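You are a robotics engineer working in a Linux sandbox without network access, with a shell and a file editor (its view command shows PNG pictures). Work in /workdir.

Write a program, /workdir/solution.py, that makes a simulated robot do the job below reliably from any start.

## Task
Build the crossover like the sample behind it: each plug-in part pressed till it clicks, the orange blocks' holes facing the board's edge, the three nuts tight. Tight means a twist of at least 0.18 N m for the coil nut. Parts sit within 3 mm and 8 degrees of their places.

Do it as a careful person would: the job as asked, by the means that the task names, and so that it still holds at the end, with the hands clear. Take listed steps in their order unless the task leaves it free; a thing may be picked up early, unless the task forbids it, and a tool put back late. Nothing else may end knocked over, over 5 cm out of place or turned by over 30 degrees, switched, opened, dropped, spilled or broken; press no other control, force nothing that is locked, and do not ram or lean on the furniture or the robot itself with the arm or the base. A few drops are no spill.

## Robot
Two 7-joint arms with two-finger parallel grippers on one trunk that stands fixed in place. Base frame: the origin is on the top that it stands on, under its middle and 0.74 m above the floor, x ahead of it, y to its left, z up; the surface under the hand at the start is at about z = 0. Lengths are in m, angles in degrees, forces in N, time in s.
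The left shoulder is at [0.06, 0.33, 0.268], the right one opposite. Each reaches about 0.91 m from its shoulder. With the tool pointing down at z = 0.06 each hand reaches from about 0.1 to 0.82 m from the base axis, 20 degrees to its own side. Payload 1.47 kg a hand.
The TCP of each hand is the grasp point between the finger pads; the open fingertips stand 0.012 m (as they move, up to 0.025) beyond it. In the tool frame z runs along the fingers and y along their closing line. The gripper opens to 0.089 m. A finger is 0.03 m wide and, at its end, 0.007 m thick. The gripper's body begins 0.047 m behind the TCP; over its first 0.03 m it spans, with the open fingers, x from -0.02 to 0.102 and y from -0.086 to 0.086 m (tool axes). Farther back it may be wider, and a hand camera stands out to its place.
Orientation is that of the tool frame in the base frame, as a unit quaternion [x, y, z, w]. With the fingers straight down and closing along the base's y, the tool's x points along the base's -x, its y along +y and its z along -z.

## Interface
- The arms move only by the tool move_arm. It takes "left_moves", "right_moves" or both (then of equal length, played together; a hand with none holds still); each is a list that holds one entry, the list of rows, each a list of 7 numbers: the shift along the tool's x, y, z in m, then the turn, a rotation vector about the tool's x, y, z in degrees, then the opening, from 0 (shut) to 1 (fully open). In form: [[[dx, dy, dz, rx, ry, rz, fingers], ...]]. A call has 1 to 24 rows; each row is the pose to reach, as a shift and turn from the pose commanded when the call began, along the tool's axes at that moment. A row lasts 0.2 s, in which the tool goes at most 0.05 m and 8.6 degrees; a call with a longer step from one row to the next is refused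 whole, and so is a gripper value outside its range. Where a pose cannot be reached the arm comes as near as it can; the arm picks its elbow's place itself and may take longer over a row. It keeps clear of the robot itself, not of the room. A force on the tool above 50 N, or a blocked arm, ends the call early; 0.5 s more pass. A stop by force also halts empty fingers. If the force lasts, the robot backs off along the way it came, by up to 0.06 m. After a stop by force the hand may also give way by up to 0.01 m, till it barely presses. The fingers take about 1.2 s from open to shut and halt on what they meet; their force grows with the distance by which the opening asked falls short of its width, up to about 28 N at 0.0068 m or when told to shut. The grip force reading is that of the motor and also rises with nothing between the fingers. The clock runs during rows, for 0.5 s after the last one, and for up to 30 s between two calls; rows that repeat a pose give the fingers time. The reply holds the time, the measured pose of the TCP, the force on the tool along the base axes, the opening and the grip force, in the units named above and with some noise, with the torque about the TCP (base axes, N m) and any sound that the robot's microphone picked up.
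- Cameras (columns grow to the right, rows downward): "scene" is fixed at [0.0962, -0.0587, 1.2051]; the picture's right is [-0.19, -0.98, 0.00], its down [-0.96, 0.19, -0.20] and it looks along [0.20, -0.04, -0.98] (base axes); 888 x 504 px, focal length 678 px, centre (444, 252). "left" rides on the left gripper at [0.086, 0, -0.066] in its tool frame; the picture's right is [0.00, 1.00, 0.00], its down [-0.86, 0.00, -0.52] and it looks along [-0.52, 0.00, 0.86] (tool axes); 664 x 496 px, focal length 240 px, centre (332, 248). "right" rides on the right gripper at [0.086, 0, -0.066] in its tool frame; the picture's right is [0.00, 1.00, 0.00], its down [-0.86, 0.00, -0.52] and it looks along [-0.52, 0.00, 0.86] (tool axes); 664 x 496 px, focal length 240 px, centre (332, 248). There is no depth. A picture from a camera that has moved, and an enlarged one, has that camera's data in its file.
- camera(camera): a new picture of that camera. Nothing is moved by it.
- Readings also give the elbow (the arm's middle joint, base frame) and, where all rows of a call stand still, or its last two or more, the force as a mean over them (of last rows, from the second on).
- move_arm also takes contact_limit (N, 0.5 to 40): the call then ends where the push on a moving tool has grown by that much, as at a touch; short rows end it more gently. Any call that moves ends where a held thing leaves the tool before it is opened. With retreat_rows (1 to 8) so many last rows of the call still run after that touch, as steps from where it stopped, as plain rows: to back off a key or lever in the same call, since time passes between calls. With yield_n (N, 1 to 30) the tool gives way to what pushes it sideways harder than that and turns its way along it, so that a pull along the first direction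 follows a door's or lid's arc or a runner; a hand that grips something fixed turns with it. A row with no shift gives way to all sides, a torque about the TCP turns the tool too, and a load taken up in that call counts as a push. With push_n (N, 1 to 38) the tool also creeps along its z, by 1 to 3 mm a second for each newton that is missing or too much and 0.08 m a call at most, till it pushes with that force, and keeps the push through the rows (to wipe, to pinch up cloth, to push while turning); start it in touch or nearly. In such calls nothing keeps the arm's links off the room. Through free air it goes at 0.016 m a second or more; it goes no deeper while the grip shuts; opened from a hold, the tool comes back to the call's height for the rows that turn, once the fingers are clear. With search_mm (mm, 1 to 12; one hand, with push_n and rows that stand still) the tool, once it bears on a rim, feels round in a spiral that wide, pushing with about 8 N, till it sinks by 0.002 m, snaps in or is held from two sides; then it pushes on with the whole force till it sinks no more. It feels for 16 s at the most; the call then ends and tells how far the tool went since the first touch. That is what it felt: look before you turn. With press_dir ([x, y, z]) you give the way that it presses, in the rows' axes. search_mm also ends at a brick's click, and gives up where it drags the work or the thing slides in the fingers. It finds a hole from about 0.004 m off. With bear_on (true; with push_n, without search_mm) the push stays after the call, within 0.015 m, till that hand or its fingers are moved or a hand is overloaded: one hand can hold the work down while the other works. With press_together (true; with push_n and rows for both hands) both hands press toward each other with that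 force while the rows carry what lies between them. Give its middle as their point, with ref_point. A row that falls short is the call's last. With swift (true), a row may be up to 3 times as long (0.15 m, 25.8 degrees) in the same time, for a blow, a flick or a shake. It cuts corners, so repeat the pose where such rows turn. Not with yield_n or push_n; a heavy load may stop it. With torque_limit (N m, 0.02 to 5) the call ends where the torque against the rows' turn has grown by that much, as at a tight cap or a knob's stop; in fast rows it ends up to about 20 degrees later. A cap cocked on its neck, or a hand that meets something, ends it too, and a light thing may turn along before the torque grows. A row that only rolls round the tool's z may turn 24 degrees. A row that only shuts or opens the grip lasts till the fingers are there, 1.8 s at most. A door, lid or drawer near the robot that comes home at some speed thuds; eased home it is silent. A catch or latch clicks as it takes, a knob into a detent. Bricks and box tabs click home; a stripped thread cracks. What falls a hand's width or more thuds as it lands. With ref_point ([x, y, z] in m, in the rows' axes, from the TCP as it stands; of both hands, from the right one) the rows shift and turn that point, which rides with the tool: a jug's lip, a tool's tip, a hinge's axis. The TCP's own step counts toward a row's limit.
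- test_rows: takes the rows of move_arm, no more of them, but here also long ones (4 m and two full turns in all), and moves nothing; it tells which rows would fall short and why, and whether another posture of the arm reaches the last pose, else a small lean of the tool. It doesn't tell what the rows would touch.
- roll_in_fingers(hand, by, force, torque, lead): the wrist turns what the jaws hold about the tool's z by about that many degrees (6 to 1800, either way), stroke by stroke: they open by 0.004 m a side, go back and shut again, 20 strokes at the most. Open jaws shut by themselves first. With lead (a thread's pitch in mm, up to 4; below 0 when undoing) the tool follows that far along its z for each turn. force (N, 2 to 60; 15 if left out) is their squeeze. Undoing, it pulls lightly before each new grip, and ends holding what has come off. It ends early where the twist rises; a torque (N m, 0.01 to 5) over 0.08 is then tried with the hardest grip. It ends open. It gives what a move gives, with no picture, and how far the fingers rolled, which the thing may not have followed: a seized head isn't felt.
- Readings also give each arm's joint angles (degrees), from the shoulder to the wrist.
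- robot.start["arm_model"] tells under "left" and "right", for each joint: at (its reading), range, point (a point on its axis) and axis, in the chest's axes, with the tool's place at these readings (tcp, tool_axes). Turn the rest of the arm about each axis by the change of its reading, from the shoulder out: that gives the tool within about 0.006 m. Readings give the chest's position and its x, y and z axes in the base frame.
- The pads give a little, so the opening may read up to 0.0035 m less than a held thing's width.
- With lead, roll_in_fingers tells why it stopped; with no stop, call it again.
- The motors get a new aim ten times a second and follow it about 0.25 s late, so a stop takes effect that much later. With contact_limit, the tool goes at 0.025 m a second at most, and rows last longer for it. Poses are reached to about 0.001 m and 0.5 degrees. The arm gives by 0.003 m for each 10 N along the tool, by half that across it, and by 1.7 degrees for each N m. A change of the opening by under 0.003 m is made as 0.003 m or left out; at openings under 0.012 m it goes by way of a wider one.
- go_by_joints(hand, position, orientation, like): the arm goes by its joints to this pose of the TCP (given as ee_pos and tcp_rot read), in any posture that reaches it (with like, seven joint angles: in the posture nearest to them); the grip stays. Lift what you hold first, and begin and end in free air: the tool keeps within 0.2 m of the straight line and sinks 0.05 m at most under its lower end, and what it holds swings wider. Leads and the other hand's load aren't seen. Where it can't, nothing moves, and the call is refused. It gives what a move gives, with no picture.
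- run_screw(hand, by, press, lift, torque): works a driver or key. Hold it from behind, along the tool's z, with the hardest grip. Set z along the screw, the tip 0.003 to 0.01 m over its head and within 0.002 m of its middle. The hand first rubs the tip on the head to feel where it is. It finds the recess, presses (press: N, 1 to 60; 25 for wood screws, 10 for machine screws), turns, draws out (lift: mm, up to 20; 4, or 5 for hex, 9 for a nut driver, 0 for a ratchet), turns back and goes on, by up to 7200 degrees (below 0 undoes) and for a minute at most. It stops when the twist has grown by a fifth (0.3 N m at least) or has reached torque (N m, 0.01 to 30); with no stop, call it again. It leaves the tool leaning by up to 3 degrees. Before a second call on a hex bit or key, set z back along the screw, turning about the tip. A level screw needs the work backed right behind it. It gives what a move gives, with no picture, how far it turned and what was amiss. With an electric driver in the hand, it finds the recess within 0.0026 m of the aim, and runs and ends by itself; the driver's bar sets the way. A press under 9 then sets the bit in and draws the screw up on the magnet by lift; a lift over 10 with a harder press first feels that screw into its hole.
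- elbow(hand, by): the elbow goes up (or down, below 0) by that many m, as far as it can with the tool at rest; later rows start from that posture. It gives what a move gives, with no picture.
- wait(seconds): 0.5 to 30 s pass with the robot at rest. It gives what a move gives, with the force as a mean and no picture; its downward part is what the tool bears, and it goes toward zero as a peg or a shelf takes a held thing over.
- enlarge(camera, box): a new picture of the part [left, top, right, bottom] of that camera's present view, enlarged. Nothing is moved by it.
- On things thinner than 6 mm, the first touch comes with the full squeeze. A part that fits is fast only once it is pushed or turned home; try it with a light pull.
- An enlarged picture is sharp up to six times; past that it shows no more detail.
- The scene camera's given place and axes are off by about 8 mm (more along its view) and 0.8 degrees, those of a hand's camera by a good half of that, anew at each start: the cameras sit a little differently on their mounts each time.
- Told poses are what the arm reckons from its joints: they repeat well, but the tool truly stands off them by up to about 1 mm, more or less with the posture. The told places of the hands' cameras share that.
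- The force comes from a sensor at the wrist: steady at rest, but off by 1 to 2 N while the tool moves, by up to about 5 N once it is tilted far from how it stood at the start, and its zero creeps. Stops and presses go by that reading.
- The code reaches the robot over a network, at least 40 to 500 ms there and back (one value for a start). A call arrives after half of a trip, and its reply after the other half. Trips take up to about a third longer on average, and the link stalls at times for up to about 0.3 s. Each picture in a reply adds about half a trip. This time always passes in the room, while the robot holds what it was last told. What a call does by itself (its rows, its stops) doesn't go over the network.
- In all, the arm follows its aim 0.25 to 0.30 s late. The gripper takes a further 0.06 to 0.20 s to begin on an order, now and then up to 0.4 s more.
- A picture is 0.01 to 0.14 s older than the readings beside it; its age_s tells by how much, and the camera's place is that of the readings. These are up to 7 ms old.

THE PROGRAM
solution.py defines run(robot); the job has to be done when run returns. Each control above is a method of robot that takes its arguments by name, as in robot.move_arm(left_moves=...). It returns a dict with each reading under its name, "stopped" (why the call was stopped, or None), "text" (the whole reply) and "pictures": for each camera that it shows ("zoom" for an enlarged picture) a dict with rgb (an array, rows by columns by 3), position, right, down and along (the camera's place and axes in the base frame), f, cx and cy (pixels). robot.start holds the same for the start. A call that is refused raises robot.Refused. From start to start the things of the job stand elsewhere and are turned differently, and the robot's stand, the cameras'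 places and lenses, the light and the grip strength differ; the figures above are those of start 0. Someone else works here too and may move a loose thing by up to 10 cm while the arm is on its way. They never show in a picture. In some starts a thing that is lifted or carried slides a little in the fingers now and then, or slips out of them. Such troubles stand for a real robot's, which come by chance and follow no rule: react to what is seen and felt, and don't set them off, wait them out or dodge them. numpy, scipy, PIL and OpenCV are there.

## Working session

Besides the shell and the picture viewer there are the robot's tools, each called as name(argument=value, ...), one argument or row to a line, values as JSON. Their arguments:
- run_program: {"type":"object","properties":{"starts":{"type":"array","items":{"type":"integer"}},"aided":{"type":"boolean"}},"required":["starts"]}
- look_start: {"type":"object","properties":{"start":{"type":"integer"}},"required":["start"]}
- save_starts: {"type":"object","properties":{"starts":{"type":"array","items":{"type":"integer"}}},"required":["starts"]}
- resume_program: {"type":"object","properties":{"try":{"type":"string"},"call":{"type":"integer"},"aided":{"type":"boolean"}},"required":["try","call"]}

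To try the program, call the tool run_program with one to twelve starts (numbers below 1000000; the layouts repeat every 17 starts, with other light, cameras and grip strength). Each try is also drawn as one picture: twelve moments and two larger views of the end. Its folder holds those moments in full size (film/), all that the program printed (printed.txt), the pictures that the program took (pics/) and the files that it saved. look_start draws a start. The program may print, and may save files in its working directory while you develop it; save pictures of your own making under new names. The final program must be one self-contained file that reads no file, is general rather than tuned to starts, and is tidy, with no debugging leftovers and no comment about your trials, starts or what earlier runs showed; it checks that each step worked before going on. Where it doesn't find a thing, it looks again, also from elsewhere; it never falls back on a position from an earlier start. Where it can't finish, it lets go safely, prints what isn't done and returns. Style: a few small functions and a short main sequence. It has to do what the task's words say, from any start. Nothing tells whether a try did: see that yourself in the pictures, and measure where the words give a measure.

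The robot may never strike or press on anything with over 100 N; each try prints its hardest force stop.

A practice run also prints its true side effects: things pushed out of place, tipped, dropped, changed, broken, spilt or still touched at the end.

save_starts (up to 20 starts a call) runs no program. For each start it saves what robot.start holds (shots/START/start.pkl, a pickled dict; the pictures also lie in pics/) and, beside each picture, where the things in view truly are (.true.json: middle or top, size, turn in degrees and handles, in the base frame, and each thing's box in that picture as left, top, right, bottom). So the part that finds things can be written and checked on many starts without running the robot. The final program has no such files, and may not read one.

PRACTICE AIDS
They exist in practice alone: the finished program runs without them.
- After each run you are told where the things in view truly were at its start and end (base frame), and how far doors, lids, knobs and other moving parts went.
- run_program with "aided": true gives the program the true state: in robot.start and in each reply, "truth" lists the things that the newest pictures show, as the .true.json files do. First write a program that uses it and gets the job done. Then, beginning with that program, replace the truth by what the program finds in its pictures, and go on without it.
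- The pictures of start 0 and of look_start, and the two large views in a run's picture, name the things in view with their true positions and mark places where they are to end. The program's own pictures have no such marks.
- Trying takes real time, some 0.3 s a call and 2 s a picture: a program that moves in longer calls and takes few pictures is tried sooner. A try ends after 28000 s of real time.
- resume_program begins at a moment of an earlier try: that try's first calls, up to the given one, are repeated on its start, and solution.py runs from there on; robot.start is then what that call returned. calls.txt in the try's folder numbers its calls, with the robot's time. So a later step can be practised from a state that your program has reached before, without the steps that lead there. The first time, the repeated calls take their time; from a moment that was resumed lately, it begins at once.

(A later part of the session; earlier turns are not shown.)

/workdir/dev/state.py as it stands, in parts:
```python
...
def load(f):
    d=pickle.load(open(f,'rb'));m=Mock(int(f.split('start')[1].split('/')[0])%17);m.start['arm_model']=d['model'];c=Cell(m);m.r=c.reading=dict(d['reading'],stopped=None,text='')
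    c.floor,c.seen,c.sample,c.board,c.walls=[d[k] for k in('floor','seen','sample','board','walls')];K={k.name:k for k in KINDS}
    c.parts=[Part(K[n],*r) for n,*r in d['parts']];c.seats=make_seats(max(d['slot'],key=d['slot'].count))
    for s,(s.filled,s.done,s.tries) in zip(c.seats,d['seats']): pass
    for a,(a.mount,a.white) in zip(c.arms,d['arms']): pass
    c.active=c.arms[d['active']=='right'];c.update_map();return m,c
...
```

```bash
cd /workdir; cat src/e_cell.py src/f_plan.py
```

```text
# ---------------------------------------------------------------- the bench

COARSE = 4  # cells of a plan to one of the map of tall things
TALL = 290


class Cell:
    """What is known of the bench, kept up to date from the hands' pictures."""

    def __init__(self, robot):
        self.robot, self.reading = robot, robot.start
        self.random = np.random.default_rng(0)
        self.arms = [Arm(self, name) for name in ("left", "right")]
        self.active = self.board = self.sample = self.sought = None
        self.taken = self.holding = None  # the part that is being moved, and the pick that has it
        self.clicked = self.board_lost = False
        self.doubts, self.fallen = [], []  # places that want another look, and kinds to look for on the board
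        self.parts, self.seats, self.sample_sightings = [], [], []
        self.seen, self.floor = np.zeros((2, *PLAN_SHAPE), bool)[:, ::COARSE, ::COARSE]
        self.grid = np.dstack([*np.indices(self.seen.shape)[::-1] * PLAN_STEP * COARSE + PLAN_CORNER[:, None, None],
                               0 * self.seen])
        sideways = np.vstack([part for arm in self.arms for part in arm.balls(arm.joints, arm.opening)])[:, 1]
        self.walls = np.array([670, max(540, sideways.max() + 70), max(540, -sideways.min() + 70)])
        self.update_map()

    def call(self, control, **arguments):
        reply = getattr(self.robot, control)(**arguments)
        if "clock" in reply:
            self.reading = reply
        self.clicked |= "heard: snap" in reply["text"]
        if (pick := self.holding) and ("left the tool" in reply["text"] or pick.arm.opening < 7):
            self.holding, self.fallen = None, [pick.kind] * 3
            self.doubts.append(pick.arm.tool[:2, 3])
            raise Trouble(f"the {pick.kind.name} slipped out")
        return reply

    def built(self):
        """The prisms of the sample and of the board with all that is on it."""
        prisms = []
        if self.sample is not None:
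            prisms += [prism(self.sample @ shift(y=(front + 235) / 2), 330, 235 - front, top) for front, top in SAMPLE_STEPS]
        if self.board is not None:
            prisms.append(prism(self.board, *BOARD_SIZE, BOARD_TOP))
            prisms += [prism(self.board @ shift(x, y) @ turn("z", yaw), *kind.size[:2] + 6, BOARD_TOP + RIM_HEIGHT - 1)
                       for kind, x, y, yaw in SOCKETS]
            prisms += [prism(self.board @ shift(x, y), 6, 6, BOARD_TOP + kind.size[2] + STUD_OVER_COIL, 3)
                       for kind, x, y in STUDS]
            prisms += [seat.kind.obstacle(self.board @ seat.pose) for seat in self.seats if seat.filled]
        return prisms

    def update_obstacles(self):
        back, left, right = self.walls + 1000
        walls = [prism(shift(*middle), 2000, 2000, 2000) for middle in ((back, 0), (400, left), (400, -right))]
        loose = [part.kind.obstacle(part.pose) for part in self.parts if part is not self.taken]
        self.prisms = np.array(FIXTURES + self.built() + walls + loose)

    def take(self, part):
        self.taken = part
        self.update_obstacles()

    def update_map(self):
        """Whatever is wide and has never shown as table is taken to be tall."""
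        modelled = gap_to_prisms(self.grid, FIXTURES + self.built()[:4]) < 25
        ahead, step = self.grid[..., 0], PLAN_STEP * COARSE
        covered = ~self.floor & ~modelled & (self.seen & (ahead > 0) | (ahead > 450))
        tall = cv2.dilate(opened(covered, 70 / step), disc(54 / step)) & covered
        self.clearance = np.maximum(cv2.distanceTransform(1 - tall, cv2.DIST_L2, 5) * step - 10, 0)
        for x, y, _ in (part.pose[:3, 3] for part in self.parts):
            if self.mapped(self.clearance, np.array([x, y])) > 20:
                self.walls = np.maximum(self.walls, [x + 110, y + 200, 200 - y])
        self.update_obstacles()

    def mapped(self, layer, points):
        column, row = np.moveaxis(np.rint(Plan.cells(points[..., :2]) / COARSE).astype(int), -1, 0)
        return layer[row.clip(0, layer.shape[0] - 1), column.clip(0, layer.shape[1] - 1)]

    def distance(self, points):
        """From each point to the nearest obstacle."""
        tall = np.hypot(self.mapped(self.clearance, points), np.maximum(points[..., 2] - TALL, 0))
        return np.minimum(gap_to_prisms(points, self.prisms), tall)

    def gap(self, balls):
        """The narrowest gap between a set of balls and the bench; the fingers may come close to the table."""
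        return (np.minimum(self.distance(balls), balls[..., 2] + 3) - balls[..., 3]).min(-1)

    def picture(self, arm, point=None):
        """A picture with the arm at rest: the whole view, or what lies round a point, enlarged."""
        self.call("wait", seconds=0.5)
        if point is None:
            view = View(arm, self.call("camera", camera=arm.name)["pictures"][arm.name])
        else:
            lens = self.robot.start["pictures"][arm.name]
            x, y, depth = carry(inv(arm.tool @ CAMERA_MOUNT @ arm.mount), [point])[0]
            size = np.array(lens["rgb"].shape[1::-1])
            half = size * min(70 * lens["f"] / depth / size[0], 0.45)
            middle = np.clip(np.array([x, y]) * lens["f"] / depth + [lens["cx"], lens["cy"]], half, size - half)
            box = np.r_[middle - half, middle + half].astype(int).tolist()
            view = View(arm, self.call("enlarge", camera=arm.name, box=box)["pictures"]["zoom"])
        arm.trim = arm.trim @ inv(arm.tool) @ view.told @ inv(CAMERA_MOUNT)
        return view

    def observe(self, arm):
        """Takes a picture and learns from it where the table is free, and where the sample and the parts are."""
        view = self.picture(arm)
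        if arm.white is None:
            balance_white(view)
        plan = Plan(view)
        self.seen |= plan.seen[::COARSE, ::COARSE]
        self.floor |= large_patches(opened(plan.table, 5), 80 / PLAN_STEP)[::COARSE, ::COARSE]
        if len(self.sample_sightings) < 7 and (sighting := plan.link_slot()):
            self.sample_sightings.append(sighting)
            frames = np.array([frame for _, frame in self.sample_sightings])
            self.sample = levelled(np.median(frames, 0), 0)
        if self.sample is not None and self.board is not None:
            self.update_parts(plan)
        self.update_map()
        return plan

    def could_show(self, part, eye):
        """Whether a loose part could be seen there; one that is missed may have rolled under the sample's edge."""
        sight, built = np.linspace(part.pose[:3, 3] * [1, 1, 0], eye, 40), self.built()
        past_sample = sight[sight[:, 2] > SAMPLE_EDGE_HEIGHT] if part.kind is self.sought else sight
        return (gap_to_prisms(past_sample, built).min() > 0 and gap_to_prisms(sight, built[len(SAMPLE_STEPS):]).min() > 0
                and all(norm(part.pose[:2, 3] - arm.shoulder[:2]) > 58 for arm in self.arms))

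    def update_parts(self, plan):
        eye = plan.view.eye
        for part in list(self.parts):
            footprint = plan.view.dropped(part.pose[:3, 3]) + 4 * COMPASS
            if norm(eye - part.pose[:3, 3]) < 1.3 * part.distance and plan.share(plan.table, footprint) > 0.95:
                self.parts.remove(part)
        for part in plan.parts(self.sought):
            if not self.could_show(part, eye):
                continue
            known = min(self.parts, key=lambda known: apart(known.pose, part.pose), default=None)
            if known is None or apart(known.pose, part.pose) > 0.5 * min(known.kind.size[1], part.kind.size[1]) + 6:
                self.parts.append(part)
            elif part.distance < 1.1 * known.distance:
                known.kind, known.pose, known.distance = part.kind, part.kind.nearest(part.pose, known.pose), part.distance

    def look_at(self, point, distance, arms=None, yaws=range(0, 360, 45), tilts=(10, 25, -10, 40)):
        """Brings a hand's camera to where it sees a point, looking along one of the yaws; gives that arm, or None."""
        for tilt in tilts:
            options = []
            for arm, yaw in product(arms or self.arms, yaws):
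                camera = pointing(yaw, tilt) @ CAMERA_MOUNT
                tool = shift(*point - distance * camera[:3, 2] - camera[:3, 3]) @ pointing(yaw, tilt)
                sight = point - np.outer(np.linspace(0.2, 0.8, 9) * distance, camera[:3, 2])
                if gap_to_prisms(sight, FIXTURES + self.built()).min() > 10 and (found := arm.posture_for(tool, 60, 10)):
                    if twist(found[1]) < EASY_TWIST and gap_between(np.c_[sight, np.full(9, 10)], arm.balls(found[1], 60)[0]) > 0:
                        options.append((found[0] + 50 * (arm is not self.active), arm, found[1]))
            for _, arm, joints in sorted(options, key=lambda option: option[0])[:2]:
                try:
                    arm.go(joints)
                    return arm
                except Trouble:
                    continue
        return None

    def fit_board(self, view, reaches):
        """The board's pose as one picture has it, or None if the board is not where it was."""
        likeness, shown = view.likeness("green"), view.unhidden()
        for seat in self.seats:
            if seat.filled:
                outline = view.pixels(carry(self.board @ seat.pose, seat.kind.corners))
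                cv2.fillConvexPoly(shown, cv2.convexHull(np.int32(outline)), 0)
        pose, score = fit_edges(view, np.where(shown, likeness, np.nan), board_outline, self.board, ANY_WAY, reaches)
        if score < 0.35 or abs(pose[2, 3] - BOARD_TOP) > 4 or pose[2, 2] < 0.999:
            return None
        self.board = levelled(pose, BOARD_TOP)
        self.update_obstacles()
        return pose


def find_the_board(cell, arms=None):
    """Looks over the bench till the board shows."""
    for x, y in product((270, 200, 340), (0, 180, -180)):
        if arm := cell.look_at(np.array([x, y, 0.0]), 430, arms, tilts=(25, 10)):
            if (pose := find_board(cell.observe(arm))) is not None:
                cell.board = levelled(pose, BOARD_TOP)
                return cell.update_map()
    raise Trouble("the board is nowhere to be seen")


def calibrate_on_board(cell, arm):
    """Shows the board to a hand's camera from four sides."""
    for _ in range(3):
        find_the_board(cell, [arm])
        sightings = []
        for yaw in (0, 90, 180, 270):
            if cell.look_at(cell.board[:3, 3], 230, [arm], (yaw - 20, yaw, yaw + 20), (10, 25, 0, 40)):
                plan = cell.observe(arm)
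                if (pose := find_board(plan)) is not None:
                    sightings.append((plan.view, pose))
        if len(sightings) >= 3 and (board := calibrate(arm, sightings)) is not None:
            cell.board = board
            return cell.update_map()
    raise Trouble("could not calibrate a camera")


def sweep(cell, points, distance, arms=None):
    for x, y in points:
        if arm := cell.look_at(np.array([x, y, 0.0]), distance, arms, tilts=(15, 0, -15, 30)):
            cell.observe(arm)


def survey(cell):
    """Calibrates both cameras, reads the sample and maps the bench."""
    for arm in cell.arms:
        arm.slide(shift(z=max(350 - arm.tool[2, 3], 0)) @ arm.tool, FULL_OPENING)
    for arm, side in zip(cell.arms, (1, -1)):
        calibrate_on_board(cell, arm)
        for x, y in product((500, 440), cell.board[1, 3] + side * np.array([0, 150, -150])):
            if len(cell.sample_sightings) < 3:
                sweep(cell, [(x, y)], 380, [arm])
        sweep(cell, [(150, side * 150), (170, side * 520), (470, side * 520), (430, cell.board[1, 3] + side * 220)], 380, [arm])
    slots = [slot for slot, _ in cell.sample_sightings]
    if not slots:
        raise Trouble("could not read the sample")
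    cell.seats = make_seats(max(slots, key=slots.count))


def inspect(cell, part):
    """Looks at a part from nearby, from more sides if need be, till it is clear how it lies."""
    kind, totals, tried = part.kind, [], []
    for _ in range(4):
        diagonal = bearing(*np.array(kind.obstacle(part.pose))[[3, 2]]) + 45
        arm = None
        for distance, yaws in product((200, 290), (np.arange(0, 360, 90), np.arange(22.5, 360, 45))):
            fresh = [yaw for yaw in diagonal + yaws if all(np.cos(np.radians(yaw - old)) < 0.8 for old in tried)]
            arm = arm or cell.look_at(part.pose[:3, 3], distance, None, fresh, (0, -15, 15, 35))
        if arm is None:
            break
        tried.append(bearing(*-arm.tool[[1, 0], 0]))
        plan = cell.observe(arm)
        if part not in cell.parts or part.kind is not kind:
            raise Trouble(f"the {kind.name} is no longer there")
        poses = likely_poses(plan, cell.picture(arm, part.pose[:3, 3]), part)
        if poses:
            floor = min((total for total, _ in totals), default=0)
            totals = sorted(((evidence + max((total for total, old in totals if kind.same_way(old, pose)), default=floor), pose)
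                             for evidence, pose in poses), key=lambda entry: -entry[0])
            best, part.pose = totals[0][0], kind.nearest(totals[0][1], part.pose)
            if all(best - total > 0.75 for total, pose in totals if not kind.same_way(pose, part.pose)):
                break
    if not totals:
        cell.parts.remove(part)
        raise Trouble(f"found no {kind.name} where one seemed to be")
    part.distance = norm(plan.view.eye - part.pose[:3, 3])
    cell.parts = [other for other in cell.parts if other is part or apart(other.pose, part.pose) > kind.size[1] / 2 + 5]


def outline_on_board(cell, kind, spot, distance):
    """The outline, as from straight above, of a part that shows loose on the board or leaning on it; or None."""
    if (arm := cell.look_at(spot, distance, tilts=(30, 15, 45, 0))) is None:
        return None
    plan = cell.observe(arm)
    for known in cell.parts + [Part(seat.kind, cell.board @ seat.pose) for seat in cell.seats if seat.filled]:
        plan.hide(carry(known.pose, known.kind.corners + 1.5 * np.sign(known.kind.corners)))
    for coil_kind, x, y in STUDS * (kind.colour in ("orange", "yellow")):
        heights = (0, coil_kind.size[2] + STUD_OVER_COIL)
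        plan.hide(carry(cell.board @ shift(x, y), list(product((-4, 4), (-4, 4), heights))))
    outlines = [plan.view.dropped(np.c_[hull, 0 * hull[:, 0]], BOARD_TOP + kind.size[1] / 2)
                for hull in plan.blobs(kind.colour, 12, 100, thinnest=1 if HUES[kind.colour][1] else 7)]
    outlines = [outline for outline in outlines
                if gap_to_prisms(np.c_[outline, 0 * outline[:, 0]], [prism(cell.board, *BOARD_SIZE, 0)]).min() < 5]
    return max(outlines, key=lambda outline: cv2.contourArea(np.float32(outline)), default=None)


def find_fallen(cell, kind):
    """Looks over the board for a part that has fallen onto it; gives its outline from nearby, or None."""
    for spot in carry(cell.board, [(0, 0, 0), (-90, 0, 0), (90, 0, 0)] + cell.random.uniform(-40, 40, (3, 3)) * [1, 1, 0]):
        if (outline := outline_on_board(cell, kind, spot, 300)) is not None:
            spot = np.r_[cv2.minAreaRect(np.float32(outline))[0], BOARD_TOP]
            if (outline := outline_on_board(cell, kind, spot, 200)) is not None:
                return outline
    return None
# ---------------------------------------------------------------- planning how to move a part

HOVER, DRAG, PULL = 65, 65, 45
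BENCH_MIDDLE = np.array([350, 0])
FLIP_TILT = 60  # a part taken with this tilt stands a quarter turn higher once the hand leans 30 degrees back


@dataclass(eq=False)
class Pick:
    """A way to take hold of a part."""
    arm: Arm
    kind: Kind
    hold: np.ndarray  # the tool's pose in the part's frame
    width: float
    opening: float
    joints: np.ndarray  # hovering above it
    strain: float
    flip: bool


@dataclass(eq=False)
class Transfer:
    """A pick and where it takes the part: to a seat, or to another place on the table."""
    pick: Pick
    target: np.ndarray  # the part's pose at the end
    joints: np.ndarray  # hovering above that
    seat: Seat = None


def grip_height(kind):
    """How far above a part's foot the fingertips must stay when it is seated."""
    return 4.5 if kind in COILS or kind is NUT else RIM_HEIGHT + 2.5


def grasp(kind, pose, yaw, tilt, height, style):
    """The tool's pose for a grasp with the fingers' lowest corner at a height, and the width between them."""
    tool, lean = pointing(yaw, tilt), turn("z", yaw)[:3, 0]
    width = 2 * kind.extent(tool[:3, 1] @ pose[:3, :3])
    cos, sin = np.cos(np.radians(tilt)), np.sin(np.radians(tilt))
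    beyond = {"middle": 12 * sin,
              "flip": min(12 * sin, kind.extent(-lean @ pose[:3, :3]) - FINGER_HALF_WIDTH * cos),
              "near edge": min(12 * sin, 4 - kind.extent(lean @ pose[:3, :3]) + FINGER_HALF_WIDTH * cos)}[style]
    tips = [*pose[:2, 3], height + FINGER_HALF_WIDTH * abs(sin)] - beyond * lean
    return shift(*tips) @ tool @ shift(z=-fingertips(width)), width


def picks(cell, kind, pose, tilts, height, style="middle", wanted=lambda arm, hold, width: True):
    """The free grasps of a part, easiest first for each tilt."""
    round_top = kind.rims and abs(pose[2, 2]) > 0.9
    yaws = bearing(*pose[[1, 0], np.argmin(abs(pose[2, :3]))]) + np.arange(0, 360, 30 if round_top else 90)
    if style == "flip":
        yaws = [yaw for yaw in yaws if kind.flips_needed(turn("y", -90) @ turn("z", -yaw) @ pose) < kind.flips_needed(pose)]
    for tilt in tilts:
        found = []
        for arm, yaw in product(cell.arms, yaws):
            tool, width = grasp(kind, pose, yaw, tilt, height, style)
            hold = inv(pose) @ tool
            if cell.gap(carry_balls(tool, hand_balls(width))) < 0 or not wanted(arm, hold, width):
                continue
            for spare in (16, 8):
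                if free := arm.posture_for(tool, width + spare, 1.5, HOVER):
                    strain = free[0] + 50 * (arm is not cell.active) + 5 * (16 - spare)
                    found.append(Pick(arm, kind, hold, width, width + spare, free[1], strain, style == "flip"))
                    break
        yield from sorted(found, key=lambda pick: pick.strain)


def open_spots(cell, start, goal):
    """Free places on the table, those on the way from start to goal first."""
    spots = np.array([(x, y, 0.0) for x in range(140, 520, 20) for y in range(-600, 600, 20)])
    room = cell.distance(spots) * cell.mapped(cell.seen, spots)
    cost = norm(spots - goal, axis=1) + 0.6 * norm(spots - start, axis=1) - 4 * np.minimum(room, 90)
    cost += sum(4 * np.maximum(300 - norm(spots[:, :2] - arm.shoulder[:2], axis=1), 0) for arm in cell.arms)
    cost[room < 48] = np.inf
    while np.isfinite(cost.min()):
        spot = spots[cost.argmin()]
        cost[norm(spots - spot, axis=1) < 90] = np.inf
        yield spot


def stagings(cell, pick, pose, goal):
    """Transfers that set a held part down on the table."""
    tool = pose @ pick.hold
    yaw = bearing(-tool[0, 1], tool[1, 1])
    turned = turn("y", -90 * pick.flip) @ turn("z", -yaw) @ shift(*-pose[:3, 3]) @ pose
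    for spot in islice(open_spots(cell, pose[:3, 3], goal[:3, 3]), 10):
        found = []
        for spin in turn("z", yaw + np.arange(0, 360, 45)):
            target = pick.kind.resting(*spot[:2], spin @ turned)
            if pick.kind.same_way(target, pose) and apart(target, pose) < 50:
                continue
            if free := pick.arm.posture_for(shift(z=2) @ target @ pick.hold, pick.opening, 2.5, HOVER):
                found.append((free[0], Transfer(pick, target, free[1])))
        yield from (transfer for _, transfer in sorted(found, key=lambda entry: entry[0])[:4])


def drags(cell, part):
    """(arm, joints aloft, tool, pull) for ways to set the shut fingers' edge on a part and draw it into the open."""
    foot, height = part.pose[:3, 3] * [1, 1, 0], part.pose[2, 3] + part.kind.extent(part.pose[2, :3])
    room = cell.distance(foot + COMPASS_TURNS[:, None, :3, 0] * np.linspace(DRAG / 2, DRAG + 15, 4)[:, None])
    inward = (BENCH_MIDDLE - foot[:2]) / norm(BENCH_MIDDLE - foot[:2])
    merit = np.minimum(room, 45).sum(1) + 60 * COMPASS @ inward + cell.random.normal(0, 5, len(COMPASS))
    ways = [COMPASS_TURNS[i] for i in np.argsort(-merit) if room[i].min() > 18][:6]
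    freest = max(carry(part.pose, part.kind.corners) * [1, 1, 0], key=cell.distance) - foot
    for most_twist, share, way in product((EASY_TWIST, np.inf), (-0.4, 0, 0.3, 0.55, 0.7), ways):
        pull, arms = DRAG * way[:3, 0], sorted(cell.arms, key=lambda arm: norm(arm.shoulder - foot))
        for lean, aside, arm, yaw in product((46, 30), (0, 20, -20), arms, (90, -90)):
            edge = shift(*foot + share * freest) @ shift(z=height) @ way @ turn("z", aside) @ turn("y", lean)
            tool = edge @ shift(x=-FINGER_THICKNESS) @ pointing(yaw, 0) @ shift(z=-fingertips(0))
            path = np.array([shift(*gone * pull - [0, 0, 2]) @ tool for gone in np.linspace(0, 1, 7)])
            near = cell.gap(carry_balls(path, hand_balls(0))).min() > 2.5 and arm.posture_for(tool, 0, 2.5)
            far = near and arm.posture_for(path[-1], 0, 2.5, HOVER)
            if far and twist(far[1]) < most_twist and abs(far[1] - near[1])[3:].max() < 50:
                yield arm, far[1], tool, pull


def pulls(cell, part):
    """(arm, joints aloft, tool, opening, pull) for ways to come in level on a part that lies against something."""
    spot, yaws = part.pose[:3, 3] * [1, 1, 0], np.arange(0, 360, 5)
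    outward = yaws[cell.distance(spot + PULL * turn("z", yaws)[:, :3, 0]).argmax()]
    for aside, tilt, spare in product((0, 15, -15, 35, -35), (-20, -35, 45), (16, 8)):
        pull = PULL * turn("z", outward + aside)[:3, 0]
        tool, width = grasp(part.kind, part.pose, outward + aside + 180 * (tilt < 0), tilt, 1.5, "middle")
        if cell.gap(carry_balls(tool, np.array(BODY_BALLS))) > 2:
            postures = {arm: arm.posture_for(shift(*pull) @ tool, width + spare, 1.5, HOVER) for arm in cell.arms}
            for arm in sorted(filter(postures.get, postures), key=lambda arm: postures[arm][0]):
                yield arm, postures[arm][1], tool, width + spare, pull


def rescues(cell, kind, outline):
    """(stand-in part, transfer) for ways to lift a fallen part, of which only the outline is known, off the board."""
    (x, y), _, angle = cv2.minAreaRect(np.float32(outline))
    for heights in ((2, BOARD_TOP + 2, BOARD_TOP + RIM_HEIGHT + 1), (24, 34, 44)):
        for spin, height in product((0, 25, -25, 45), heights):
            pose = shift(x, y, height + 6) @ turn("z", angle + spin)
            box = Kind(kind.name, kind.colour, (*np.ptp(outline @ pose[:2, :2], axis=0), 12), HALF_TURN)
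            for pick in picks(cell, box, pose, (0, 25, -25), height):
                yield from ((Part(box, pose, np.inf), transfer) for transfer in stagings(cell, pick, pose, pose))


class Planner:
    """Searches for chains of transfers that bring a kind of part to a seat, with the arm twisted so far at most."""

    def __init__(self, cell, seat, most_twist):
        self.cell, self.seat, self.kind, self.most_twist = cell, seat, seat.kind, most_twist
        self.goal, self.known = cell.board @ seat.pose, {}

    def easy(self, moves):
        return (move for move in moves if twist(move.joints) < self.most_twist)

    def at_seat(self, arm, hold, width):
        """(strain, joints, the part's pose) for the easiest way to have a part, so held, in the seat; or None."""
        ways = []
        for target in self.goal @ self.kind.alike:
            tool = target @ hold
            key = (arm, *np.rint(12 * tool[:3, :3]).ravel())
                self.known[key] = tool[2, 2] < 0 and arm.posture_for(tool, width + 7, 1, HOVER, any_wrist=True)
            if self.known[key] and twist(self.known[key][1]) < self.most_twist:
                ways.append((*self.known[key], target))
        return min(ways, key=lambda way: way[0], default=None)

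    def fittings(self, pose):
        """Transfers that take an upright part to the seat, easiest first; a nut needs the hand straight above it."""
        for tilts in [(0,)] + [(25, -25)] * (self.kind is not NUT):
            grasps = self.easy(picks(self.cell, self.kind, pose, tilts, grip_height(self.kind), wanted=self.at_seat))
            ways = [(pick, *self.at_seat(pick.arm, pick.hold, pick.width)) for pick in grasps]
            for pick, _, joints, target in sorted(ways, key=lambda way: way[0].strain + way[1]):
                yield Transfer(pick, target, joints, self.seat)

    def transfers(self, pose, stops):
        """The first transfers of chains with so many stops on the table, one for each pick."""
        if stops == 0:
            yield from self.fittings(pose)
            return
        flips = self.kind.flips_needed(pose)
        styles = [([FLIP_TILT], 1.5, "flip", None)] * (flips > 0)
        if stops > flips:
            styles += [((0, 20, -20, 40, -30, 60), 2, "middle", 4), ((45, 60), 1.5, "near edge", 2)]
        for *style, most in styles:
            for pick in islice(self.easy(picks(self.cell, self.kind, pose, *style)), most):
                places = islice(self.easy(stagings(self.cell, pick, pose, self.goal)), 16 if stops == 1 else 8)
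                yield from islice((each for each in places if next(self.transfers(each.target, stops - 1), None)), 1)


def next_transfer(cell, part, seat):
    """The best next move for a part, or a less good one for each time that it went wrong; or None."""
    flips = part.kind.flips_needed(part.pose)
    planners = [Planner(cell, seat, most_twist) for most_twist in (EASY_TWIST, np.inf)]
    searches = (planner.transfers(part.pose, flips + extra) for planner in planners for extra in (0, 1))
    options = list(islice(chain.from_iterable(searches), 1 + part.tries))
    return options[part.tries % len(options)] if options else None
```

```bash
cd /workdir; cat dev/build.py dev/hooks.py; cat runs/037_start122/log.txt | cut -c1-200 | tail -90
```

```text
import sys,glob
# build.py [final | extra python lines ...]
code=''.join(open(f).read().rstrip('\n')+'\n\n\n' for f in sorted(glob.glob('/workdir/src/*.py'))).rstrip('\n')+'\n'
open('/workdir/dev/main.py','w').write(code)
if sys.argv[1:2]!=['final']: code+=open('/workdir/dev/hooks.py').read()+'\n'+'\n'.join(open(a).read() if a.endswith('.py') else a for a in sys.argv[1:])+'\n'
compile(code,'s','exec');open('/workdir/solution.py','w').write(code);print(len(open('/workdir/dev/main.py').readlines()),'lines')


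# ================= dev hooks
import time as _time, pickle as _pickle, traceback as _tb, sys as _sys
np.set_printoptions(precision=1, suppress=True, linewidth=200)
_LOG = open('log.txt', 'a'); _T0 = _time.time(); _S = dict(n=0, clock=0, truth=[], cell=None, hand='left', pics=[])
def log(*a): print(f"[{_S['n']} {_S['clock']:.0f}s {_time.time()-_T0:.0f}r]", *a, file=_LOG, flush=True)
def _call(self, control, **k):
    _S['cell'] = self
    try: r = _oldcall(self, control, **k)
    except Trouble:
        _S['n'] += 1; log('SLIP', control, [(a.tool[:3, 3].round(), a.opening) for a in self.arms if a is self.active], self.reading['stopped']); raise
    except Exception as e:
        log('REFUSED', control, str(e)[:150], {a: np.round(b, 2).tolist() for a, b in k.items() if a in ('like', 'position')}); raise
    _S['n'] += 1; _S['clock'] = r.get('clock', _S['clock'])
    if r.get('truth'): _S['truth'] = r['truth']
    extra = [l[:170] for l in r['text'].split('\n') if l and not l.startswith(('left_', 'right_', 'chest', 'clock', 'stops so far')) and 'joints allow' not in l] if control not in ('camera', 'enlarge') else []
    h = k.get('hand') or ('left' if 'left_moves' in k else 'right' if 'right_moves' in k else None)
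    if control == 'go_by_joints':
        dev = np.array(r[h + '_joint angles']) - k['like']
        if abs(dev).max() > 25: extra.append(f'DEVIATES {np.round(k["like"])} {dev.round()}')
    if 'push_n' in k and not extra: extra=['pushn']
    if extra and h: log('   .', control, h, k.get('contact_limit', k.get('by', 'SEARCH' if 'search_mm' in k else '')), np.array(r[h + '_ee_pos']) * 1e3, 'F', r[h + '_contact_force'], 'w%.1f' % (1e3 * r[h + '_grip_width']), 'j7 %.0f' % r[h + '_joint angles'][6], [e.replace('the force on the tool changed by as much as was asked; the commanded pose now lies on the row\'s line, as far along as the tool got', 'touch') for e in extra])
    return r
_oldcall = Cell.call; Cell.call = _call
_oldinit = Trouble.__init__
def _tinit(self, *a): _oldinit(self, *a); log('TROUBLE', *a)
Trouble.__init__ = _tinit
def _true(p):
    T = [t for t in _S['truth'] if norm(np.array(t['centre']) * 1e3 - p) < 25 and 'board' not in t['name']]
    return [(t['name'][:9], np.array(t['centre']) * 1e3 - p, t['yaw'], t['tilt']) for t in T]
def _desc(pose): return f"{pose[:3,3]} x{bearing(pose[1,0],pose[0,0]):.1f} top{np.round(pose[:3,2],1)}"
def _wrap(name, after=None, before=None):
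    f = globals()[name]
    def g(*a, **k):
        if before: before(*a, **k)
        t = _time.process_time(); r = f(*a, **k); _S['dt'] = _time.process_time() - t
        if after: after(r, *a, **k)
        return r
    globals()[name] = g
_wrap('calibrate', lambda r, arm, s: log('calibrate', arm.name, len(s), six_of(arm.mount), None if r is None else _desc(r)))
def _dump(c, name):
    _pickle.dump(dict(floor=c.floor, seen=c.seen, sample=c.sample, board=c.board, walls=c.walls, parts=[(p.kind.name, p.pose, p.distance, p.tries) for p in c.parts], seats=[(s.filled, s.done, s.tries) for s in c.seats],
        slot=[s for s, _ in c.sample_sightings], arms=[(a.mount, a.white) for a in c.arms], reading={k: v for k, v in c.reading.items() if k != 'pictures'}, active=c.active.name, model=c.robot.start['arm_model'],
        lens={k: dict(v, rgb=v['rgb'][:, :, :0]) for k, v in c.robot.start['pictures'].items()}), open(name, 'wb'))
_wrap('survey', lambda r, c: log('survey', len(c.parts), ' '.join(sorted(f"{p.kind.name[:3]}({p.pose[0, 3]:.0f},{p.pose[1, 3]:.0f})" for p in c.parts)), [s[0] for s, _ in c.sample_sightings], 'walls', c.walls))
_wrap('advance', None, lambda c, s: (_dump(c, f"s{_S['n']:04d}.pkl"), log('== fill', s.kind.name, s.pose[:2, 3], 'try', s.tries)))
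_wrap('inspect', lambda r, c, p: log('inspected', _desc(p.pose), 'flips', p.kind.flips_needed(p.pose), _true(p.pose[:3, 3])))
_wrap('likely_poses', lambda r, *a: log('  likely', np.round(sorted([e for e, p in r])[::-1][:4], 1)))
_ont = next_transfer
def _nt(c, p, seat):
    t0 = _time.process_time(); r = _ont(c, p, seat)
    if r is None: log('plan none %.1fs' % (_time.process_time() - t0)); return r
    t = p.pose @ r.pick.hold
    log('plan %.1fs' % (_time.process_time() - t0), r.pick.arm.name, 'FIT' if r.seat else 'FLIP' if r.pick.flip else 'SHIFT', 'tilt %.0f' % np.degrees(np.arccos(min(1, -t[2, 2]))), 'w %.0f/%.0f' % (r.pick.width, r.pick.opening), 'to', r.target[:2, 3], 'q', r.pick.joints.round(), r.joints.round()); return r
next_transfer = _nt
def _mh(r, c, pick, held, way): log('  held', r[:3,3], 'd', r[:3,3] - held[:3,3], 'yaw %.1f' % six_of(inv(held) @ r)[5], 'score %.2f' % _S['score'], 'w %.1f' % pick.arm.opening, _true((pick.arm.tool @ r)[:3, 3]))
_wrap('measure_held', _mh)
_wrap('fit_edges', lambda r, *a: _S.update(score=r[1]))
_wrap('locate_seat', lambda r, *a: log('  seat', r is not None and _desc(r), 'score %.2f' % _S['score']))
_wrap('enter', lambda r, c, t, h: log('  entered', (t.pick.arm.tool @ r[0])[:3, 3] - r[1][:3, 3]))
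_wrap('drag_clear', lambda r, c, p: log('  DRAGGED', r, p.pose[:3, 3]))
_wrap('pull_clear', lambda r, c, p: log('  PULLED', r, p.pose[:3, 3]))
_wrap('find_fallen', lambda r, c, k: log('  FALLEN', k.name, r if r is None else np.round(np.hstack(cv2.minAreaRect(np.float32(r))), 1), [(np.array(t['centre']) * 1e3, t['yaw'], t['tilt']) for t in _S['truth'] if r is not None and norm(np.array(t['centre'][:2]) * 1e3 - r.mean(0)) < 20]))
_wrap('rescue', lambda r, c, k, o: log('  RESCUED', c.doubts))
_wrap('tighten', lambda r, *a: log('  tightened', r))
_wrap('fit', lambda r, c, p, t: log('  FITTED', t.seat.kind.name, t.seat.done))
def _draw(view, pts, name, crop=None):
    a = np.ascontiguousarray(np.uint8(255 * (view.raw[..., ::-1] / 255) ** .7))
    for p in view.pixels(pts):
        if abs(p).max() < 5000: cv2.circle(a, tuple(np.int32(p * 16)), 12, (0, 0, 255), -1, cv2.LINE_AA, 4)
    cv2.imwrite(f"o{_S['n']:04d}_{name}.jpg", a)
def _fp(r, view, kind, pose, reaches=None, *a):
    if reaches: 
        _draw(view, carry(r[0], part_outline(kind)((inv(r[0]) @ view.pose)[:3, 3])[:, 0]), 'held' if a else 'hover')
        _pickle.dump((view.raw, view.focal, view.centre, view.told, view.arm.mount, view.arm.white, view.arm.tool, view.arm.opening, kind.name, pose, r), open(f"d{_S['n']:04d}.pkl", 'wb'))
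_wrap('fit_part', _fp)
_ofb = Cell.fit_board
def _fb(self, view, reaches):
    r = _ofb(self, view, reaches); p = self.board if r is None else r
    _draw(view, carry(p, board_outline((inv(p) @ view.pose)[:3, 3])[:, 0]), 'board'); return r
Cell.fit_board = _fb
_run = run
def run(robot):
    try: _run(robot)
    except BaseException:
        log(_tb.format_exc()); print(_tb.format_exc()[-300:])
    c = _S['cell']; log('END', [(s.kind.name, s.filled, s.tries) for s in c.seats if not s.done])
[18 32s 29r] calibrate left 4 [-0.6 -1.4 -4.8 -0.1 -0.2 -0.1] [266.2  27.2   9.6] x-84.1 top[0. 0. 1.]
[52 102s 102r] calibrate right 4 [ 2.  -1.8 -7.2  0.1 -0.  -0. ] [264.9  26.7   9.6] x-84.1 top[0. 0. 1.]
[64 123s 121r] survey 18 coi(360,359) coi(438,182) coi(484,265) lar(227,369) lev(466,-446) med(48,202) pow(229,-421) pow(351,485) red(431,-201) rou(388,-262) rou(99,-69) sma(230,-407) sma(547,190) ter
[69 131s 129r]   likely [11.6  9.6  7.6  6.7]
[69 131s 129r] inspected [ 142.4 -176.9   11. ] x-93.4 top[0. 0. 1.] flips 0 [('terminal ', array([ 0.6, -0.1,  0. ]), -93.0, 0)]
[78 157s 144r]    . move_arm right 5 [423.9  56.6  34.4] F [0.5, 0.8, 0.8] w15.9 j7 78 ['stopped in row 3 (right hand): touch']
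[84 173s 152r]    . move_arm right 3 [457.7  57.6  30.3] F [0.2, 0.3, 0.0] w0.0 j7 -102 ['stopped in row 16 (right hand): touch']
[86 175s 154r] SHOVED terminal block [437.2  56.6  94.6]
[89 180s 158r] == fill terminal block [-122.  -70.] try 0
[162 310s 255r] TROUBLE found no terminal block
[171 324s 268r]   FALLEN terminal block None []
[171 324s 268r] == fill terminal block [-122.  -70.] try 1
[243 442s 350r] TROUBLE found no terminal block
[254 458s 362r]   FALLEN terminal block None []
[254 458s 362r] == fill terminal block [-122.  -70.] try 2
[282 508s 398r]   likely []
[290 523s 409r]   likely []
[290 523s 409r] TROUBLE found no terminal block where one seemed to be
[290 523s 409r] == fill terminal block [-122.  -70.] try 3
[318 574s 444r]   likely [9.1 7.1 5.7 5.1]
[318 574s 444r] inspected [491.4  59.2  11. ] x2.5 top[0. 0. 1.] flips 0 [('terminal ', array([ 0.6, -1.2,  0. ]), 2.0, 0)]
[318 574s 444r] plan none 0.1s
[318 574s 446r]   DRAGGED False [491.4  59.2  11. ]
[322 594s 454r]    . move_arm left 3 [480.1  59.6  30.3] F [-0.2, 0.2, -0.1] w33.1 j7 -107 ['stopped in row 16 (left hand): touch']
[326 601s 458r]   PULLED True [491.4  59.2  11. ]
[326 601s 458r] TROUBLE found no way to bring the terminal block to its place
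[329 605s 461r] == fill terminal block [-122.  -70.] try 4
[334 611s 468r]   likely [13.9  9.9  9.8  7.9]
[334 611s 468r] inspected [453.9  59.   11. ] x0.0 top[0. 0. 1.] flips 0 [('terminal ', array([0.1, 0. , 0. ]), 0.0, 0)]
[334 611s 468r] plan 0.1s right FIT tilt 0 w 16/32 to [182.8 140.9] q [  44.   24.    1.  107.   -1.   49. -135.] [ 78.  12.  -2. 123.   1.  45. -21.]
[341 627s 475r] WOULD FIT
[345 635s 478r] END []
```

```bash
cd /workdir; ls shots/0 shots/0/pics; python - <<'E'
import json,glob
f=sorted(glob.glob('shots/0/pics/*scene*.true.json'))[0]
d=json.load(open(f))
for t in (d if isinstance(d,list) else d.get('things',d)): print(str(t)[:230])
E
python dev/build.py final; awk 'length>120{print FILENAME": "FNR": "length}' src/*.py
```

```text
shots/0:
pics
start.pkl

shots/0/pics:
000_left.json
000_left.png
000_left.true.json
000_right.json
000_right.png
000_right.true.json
000_scene.json
000_scene.png
000_scene.true.json
{'name': 'crossover board', 'centre': [0.253, -0.121, 0.026], 'size': [0.3, 0.19, 0.052], 'yaw': -89.0, 'tilt': 0, 'foot_top_z': [0.0, 0.052], 'box': [373, 230, 560, 368]}
{'name': 'large coil', 'centre': [0.107, -0.129, 0.016], 'size': [0.058, 0.058, 0.032], 'yaw': -177.0, 'tilt': 0, 'foot_top_z': [0.0, 0.032], 'box': [469, 362, 504, 397]}
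{'name': 'medium coil', 'centre': [0.178, 0.098, 0.014], 'size': [0.048, 0.048, 0.027], 'yaw': 33.0, 'tilt': 0, 'foot_top_z': [0.0, 0.027], 'box': [335, 349, 365, 378]}
{'name': 'small coil', 'centre': [0.165, 0.265, 0.011], 'size': [0.038, 0.038, 0.022], 'yaw': 178.0, 'tilt': 0, 'foot_top_z': [0.0, 0.022], 'box': [244, 378, 269, 401]}
{'name': 'coil nut', 'centre': [0.372, 0.061, 0.009], 'size': [0.026, 0.026, 0.017], 'yaw': -75.0, 'tilt': 0, 'foot_top_z': [0.0, 0.017], 'box': [346, 245, 361, 260]}
{'name': 'coil nut', 'centre': [0.272, 0.158, 0.009], 'size': [0.026, 0.026, 0.017], 'yaw': -109.0, 'tilt': 0, 'foot_top_z': [0.0, 0.017], 'box': [300, 310, 316, 325]}
{'name': 'coil nut', 'centre': [0.401, 0.27, 0.009], 'size': [0.026, 0.026, 0.017], 'yaw': -167.0, 'tilt': 0, 'foot_top_z': [0.0, 0.017], 'box': [228, 251, 244, 266]}
{'name': 'round capacitor', 'centre': [0.339, -0.521, 0.013], 'size': [0.025, 0.025, 0.042], 'yaw': 37.0, 'tilt': 90, 'foot_top_z': [0.0, 0.025], 'box': [659, 198, 686, 223]}
{'name': 'film capacitor', 'centre': [0.371, -0.349, 0.009], 'size': [0.038, 0.018, 0.031], 'yaw': 159.0, 'tilt': 90, 'foot_top_z': [0.0, 0.018], 'box': [565, 199, 586, 224]}
{'name': 'film capacitor', 'centre': [0.423, -0.497, 0.007], 'size': [0.027, 0.014, 0.025], 'yaw': -168.0, 'tilt': 90, 'foot_top_z': [0.0, 0.014], 'box': [637, 161, 657, 180]}
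{'name': 'power resistor', 'centre': [0.153, -0.379, 0.006], 'size': [0.048, 0.012, 0.019], 'yaw': -31.0, 'tilt': 90, 'foot_top_z': [0.0, 0.012], 'box': [611, 311, 630, 341]}
{'name': 'power resistor', 'centre': [0.429, 0.182, 0.006], 'size': [0.048, 0.012, 0.019], 'yaw': -16.0, 'tilt': 90, 'foot_top_z': [0.0, 0.012], 'box': [276, 222, 289, 249]}
{'name': 'terminal block', 'centre': [0.107, -0.243, 0.011], 'size': [0.024, 0.016, 0.022], 'yaw': -88.0, 'tilt': 0, 'foot_top_z': [0.0, 0.022], 'box': [542, 361, 559, 373]}
{'name': 'terminal block', 'centre': [0.278, -0.323, 0.011], 'size': [0.024, 0.016, 0.022], 'yaw': -101.0, 'tilt': 0, 'foot_top_z': [0.0, 0.022], 'box': [566, 258, 581, 269]}
{'name': 'terminal block', 'centre': [0.295, -0.366, 0.008], 'size': [0.024, 0.016, 0.022], 'yaw': -167.0, 'tilt': 90, 'foot_top_z': [0.0, 0.016], 'box': [585, 241, 603, 259]}
{'name': 'level link', 'centre': [0.349, -0.585, 0.007], 'size': [0.013, 0.021, 0.021], 'yaw': -33.0, 'tilt': 90, 'foot_top_z': [0.0, 0.013], 'box': [696, 192, 712, 208]}
1615 lines
src/b_parts.py: 117: 122
src/c_arm.py: 109: 148
src/d_vision.py: 98: 127
src/d_vision.py: 132: 127
src/d_vision.py: 150: 124
src/d_vision.py: 230: 128
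src/d_vision.py: 255: 125
src/e_cell.py: 41: 125
src/e_cell.py: 123: 121
src/e_cell.py: 139: 123
src/e_cell.py: 149: 121
src/e_cell.py: 150: 130
src/e_cell.py: 216: 128
src/e_cell.py: 241: 128
src/e_cell.py: 272: 123
src/f_plan.py: 52: 124
src/g_job.py: 309: 124
```

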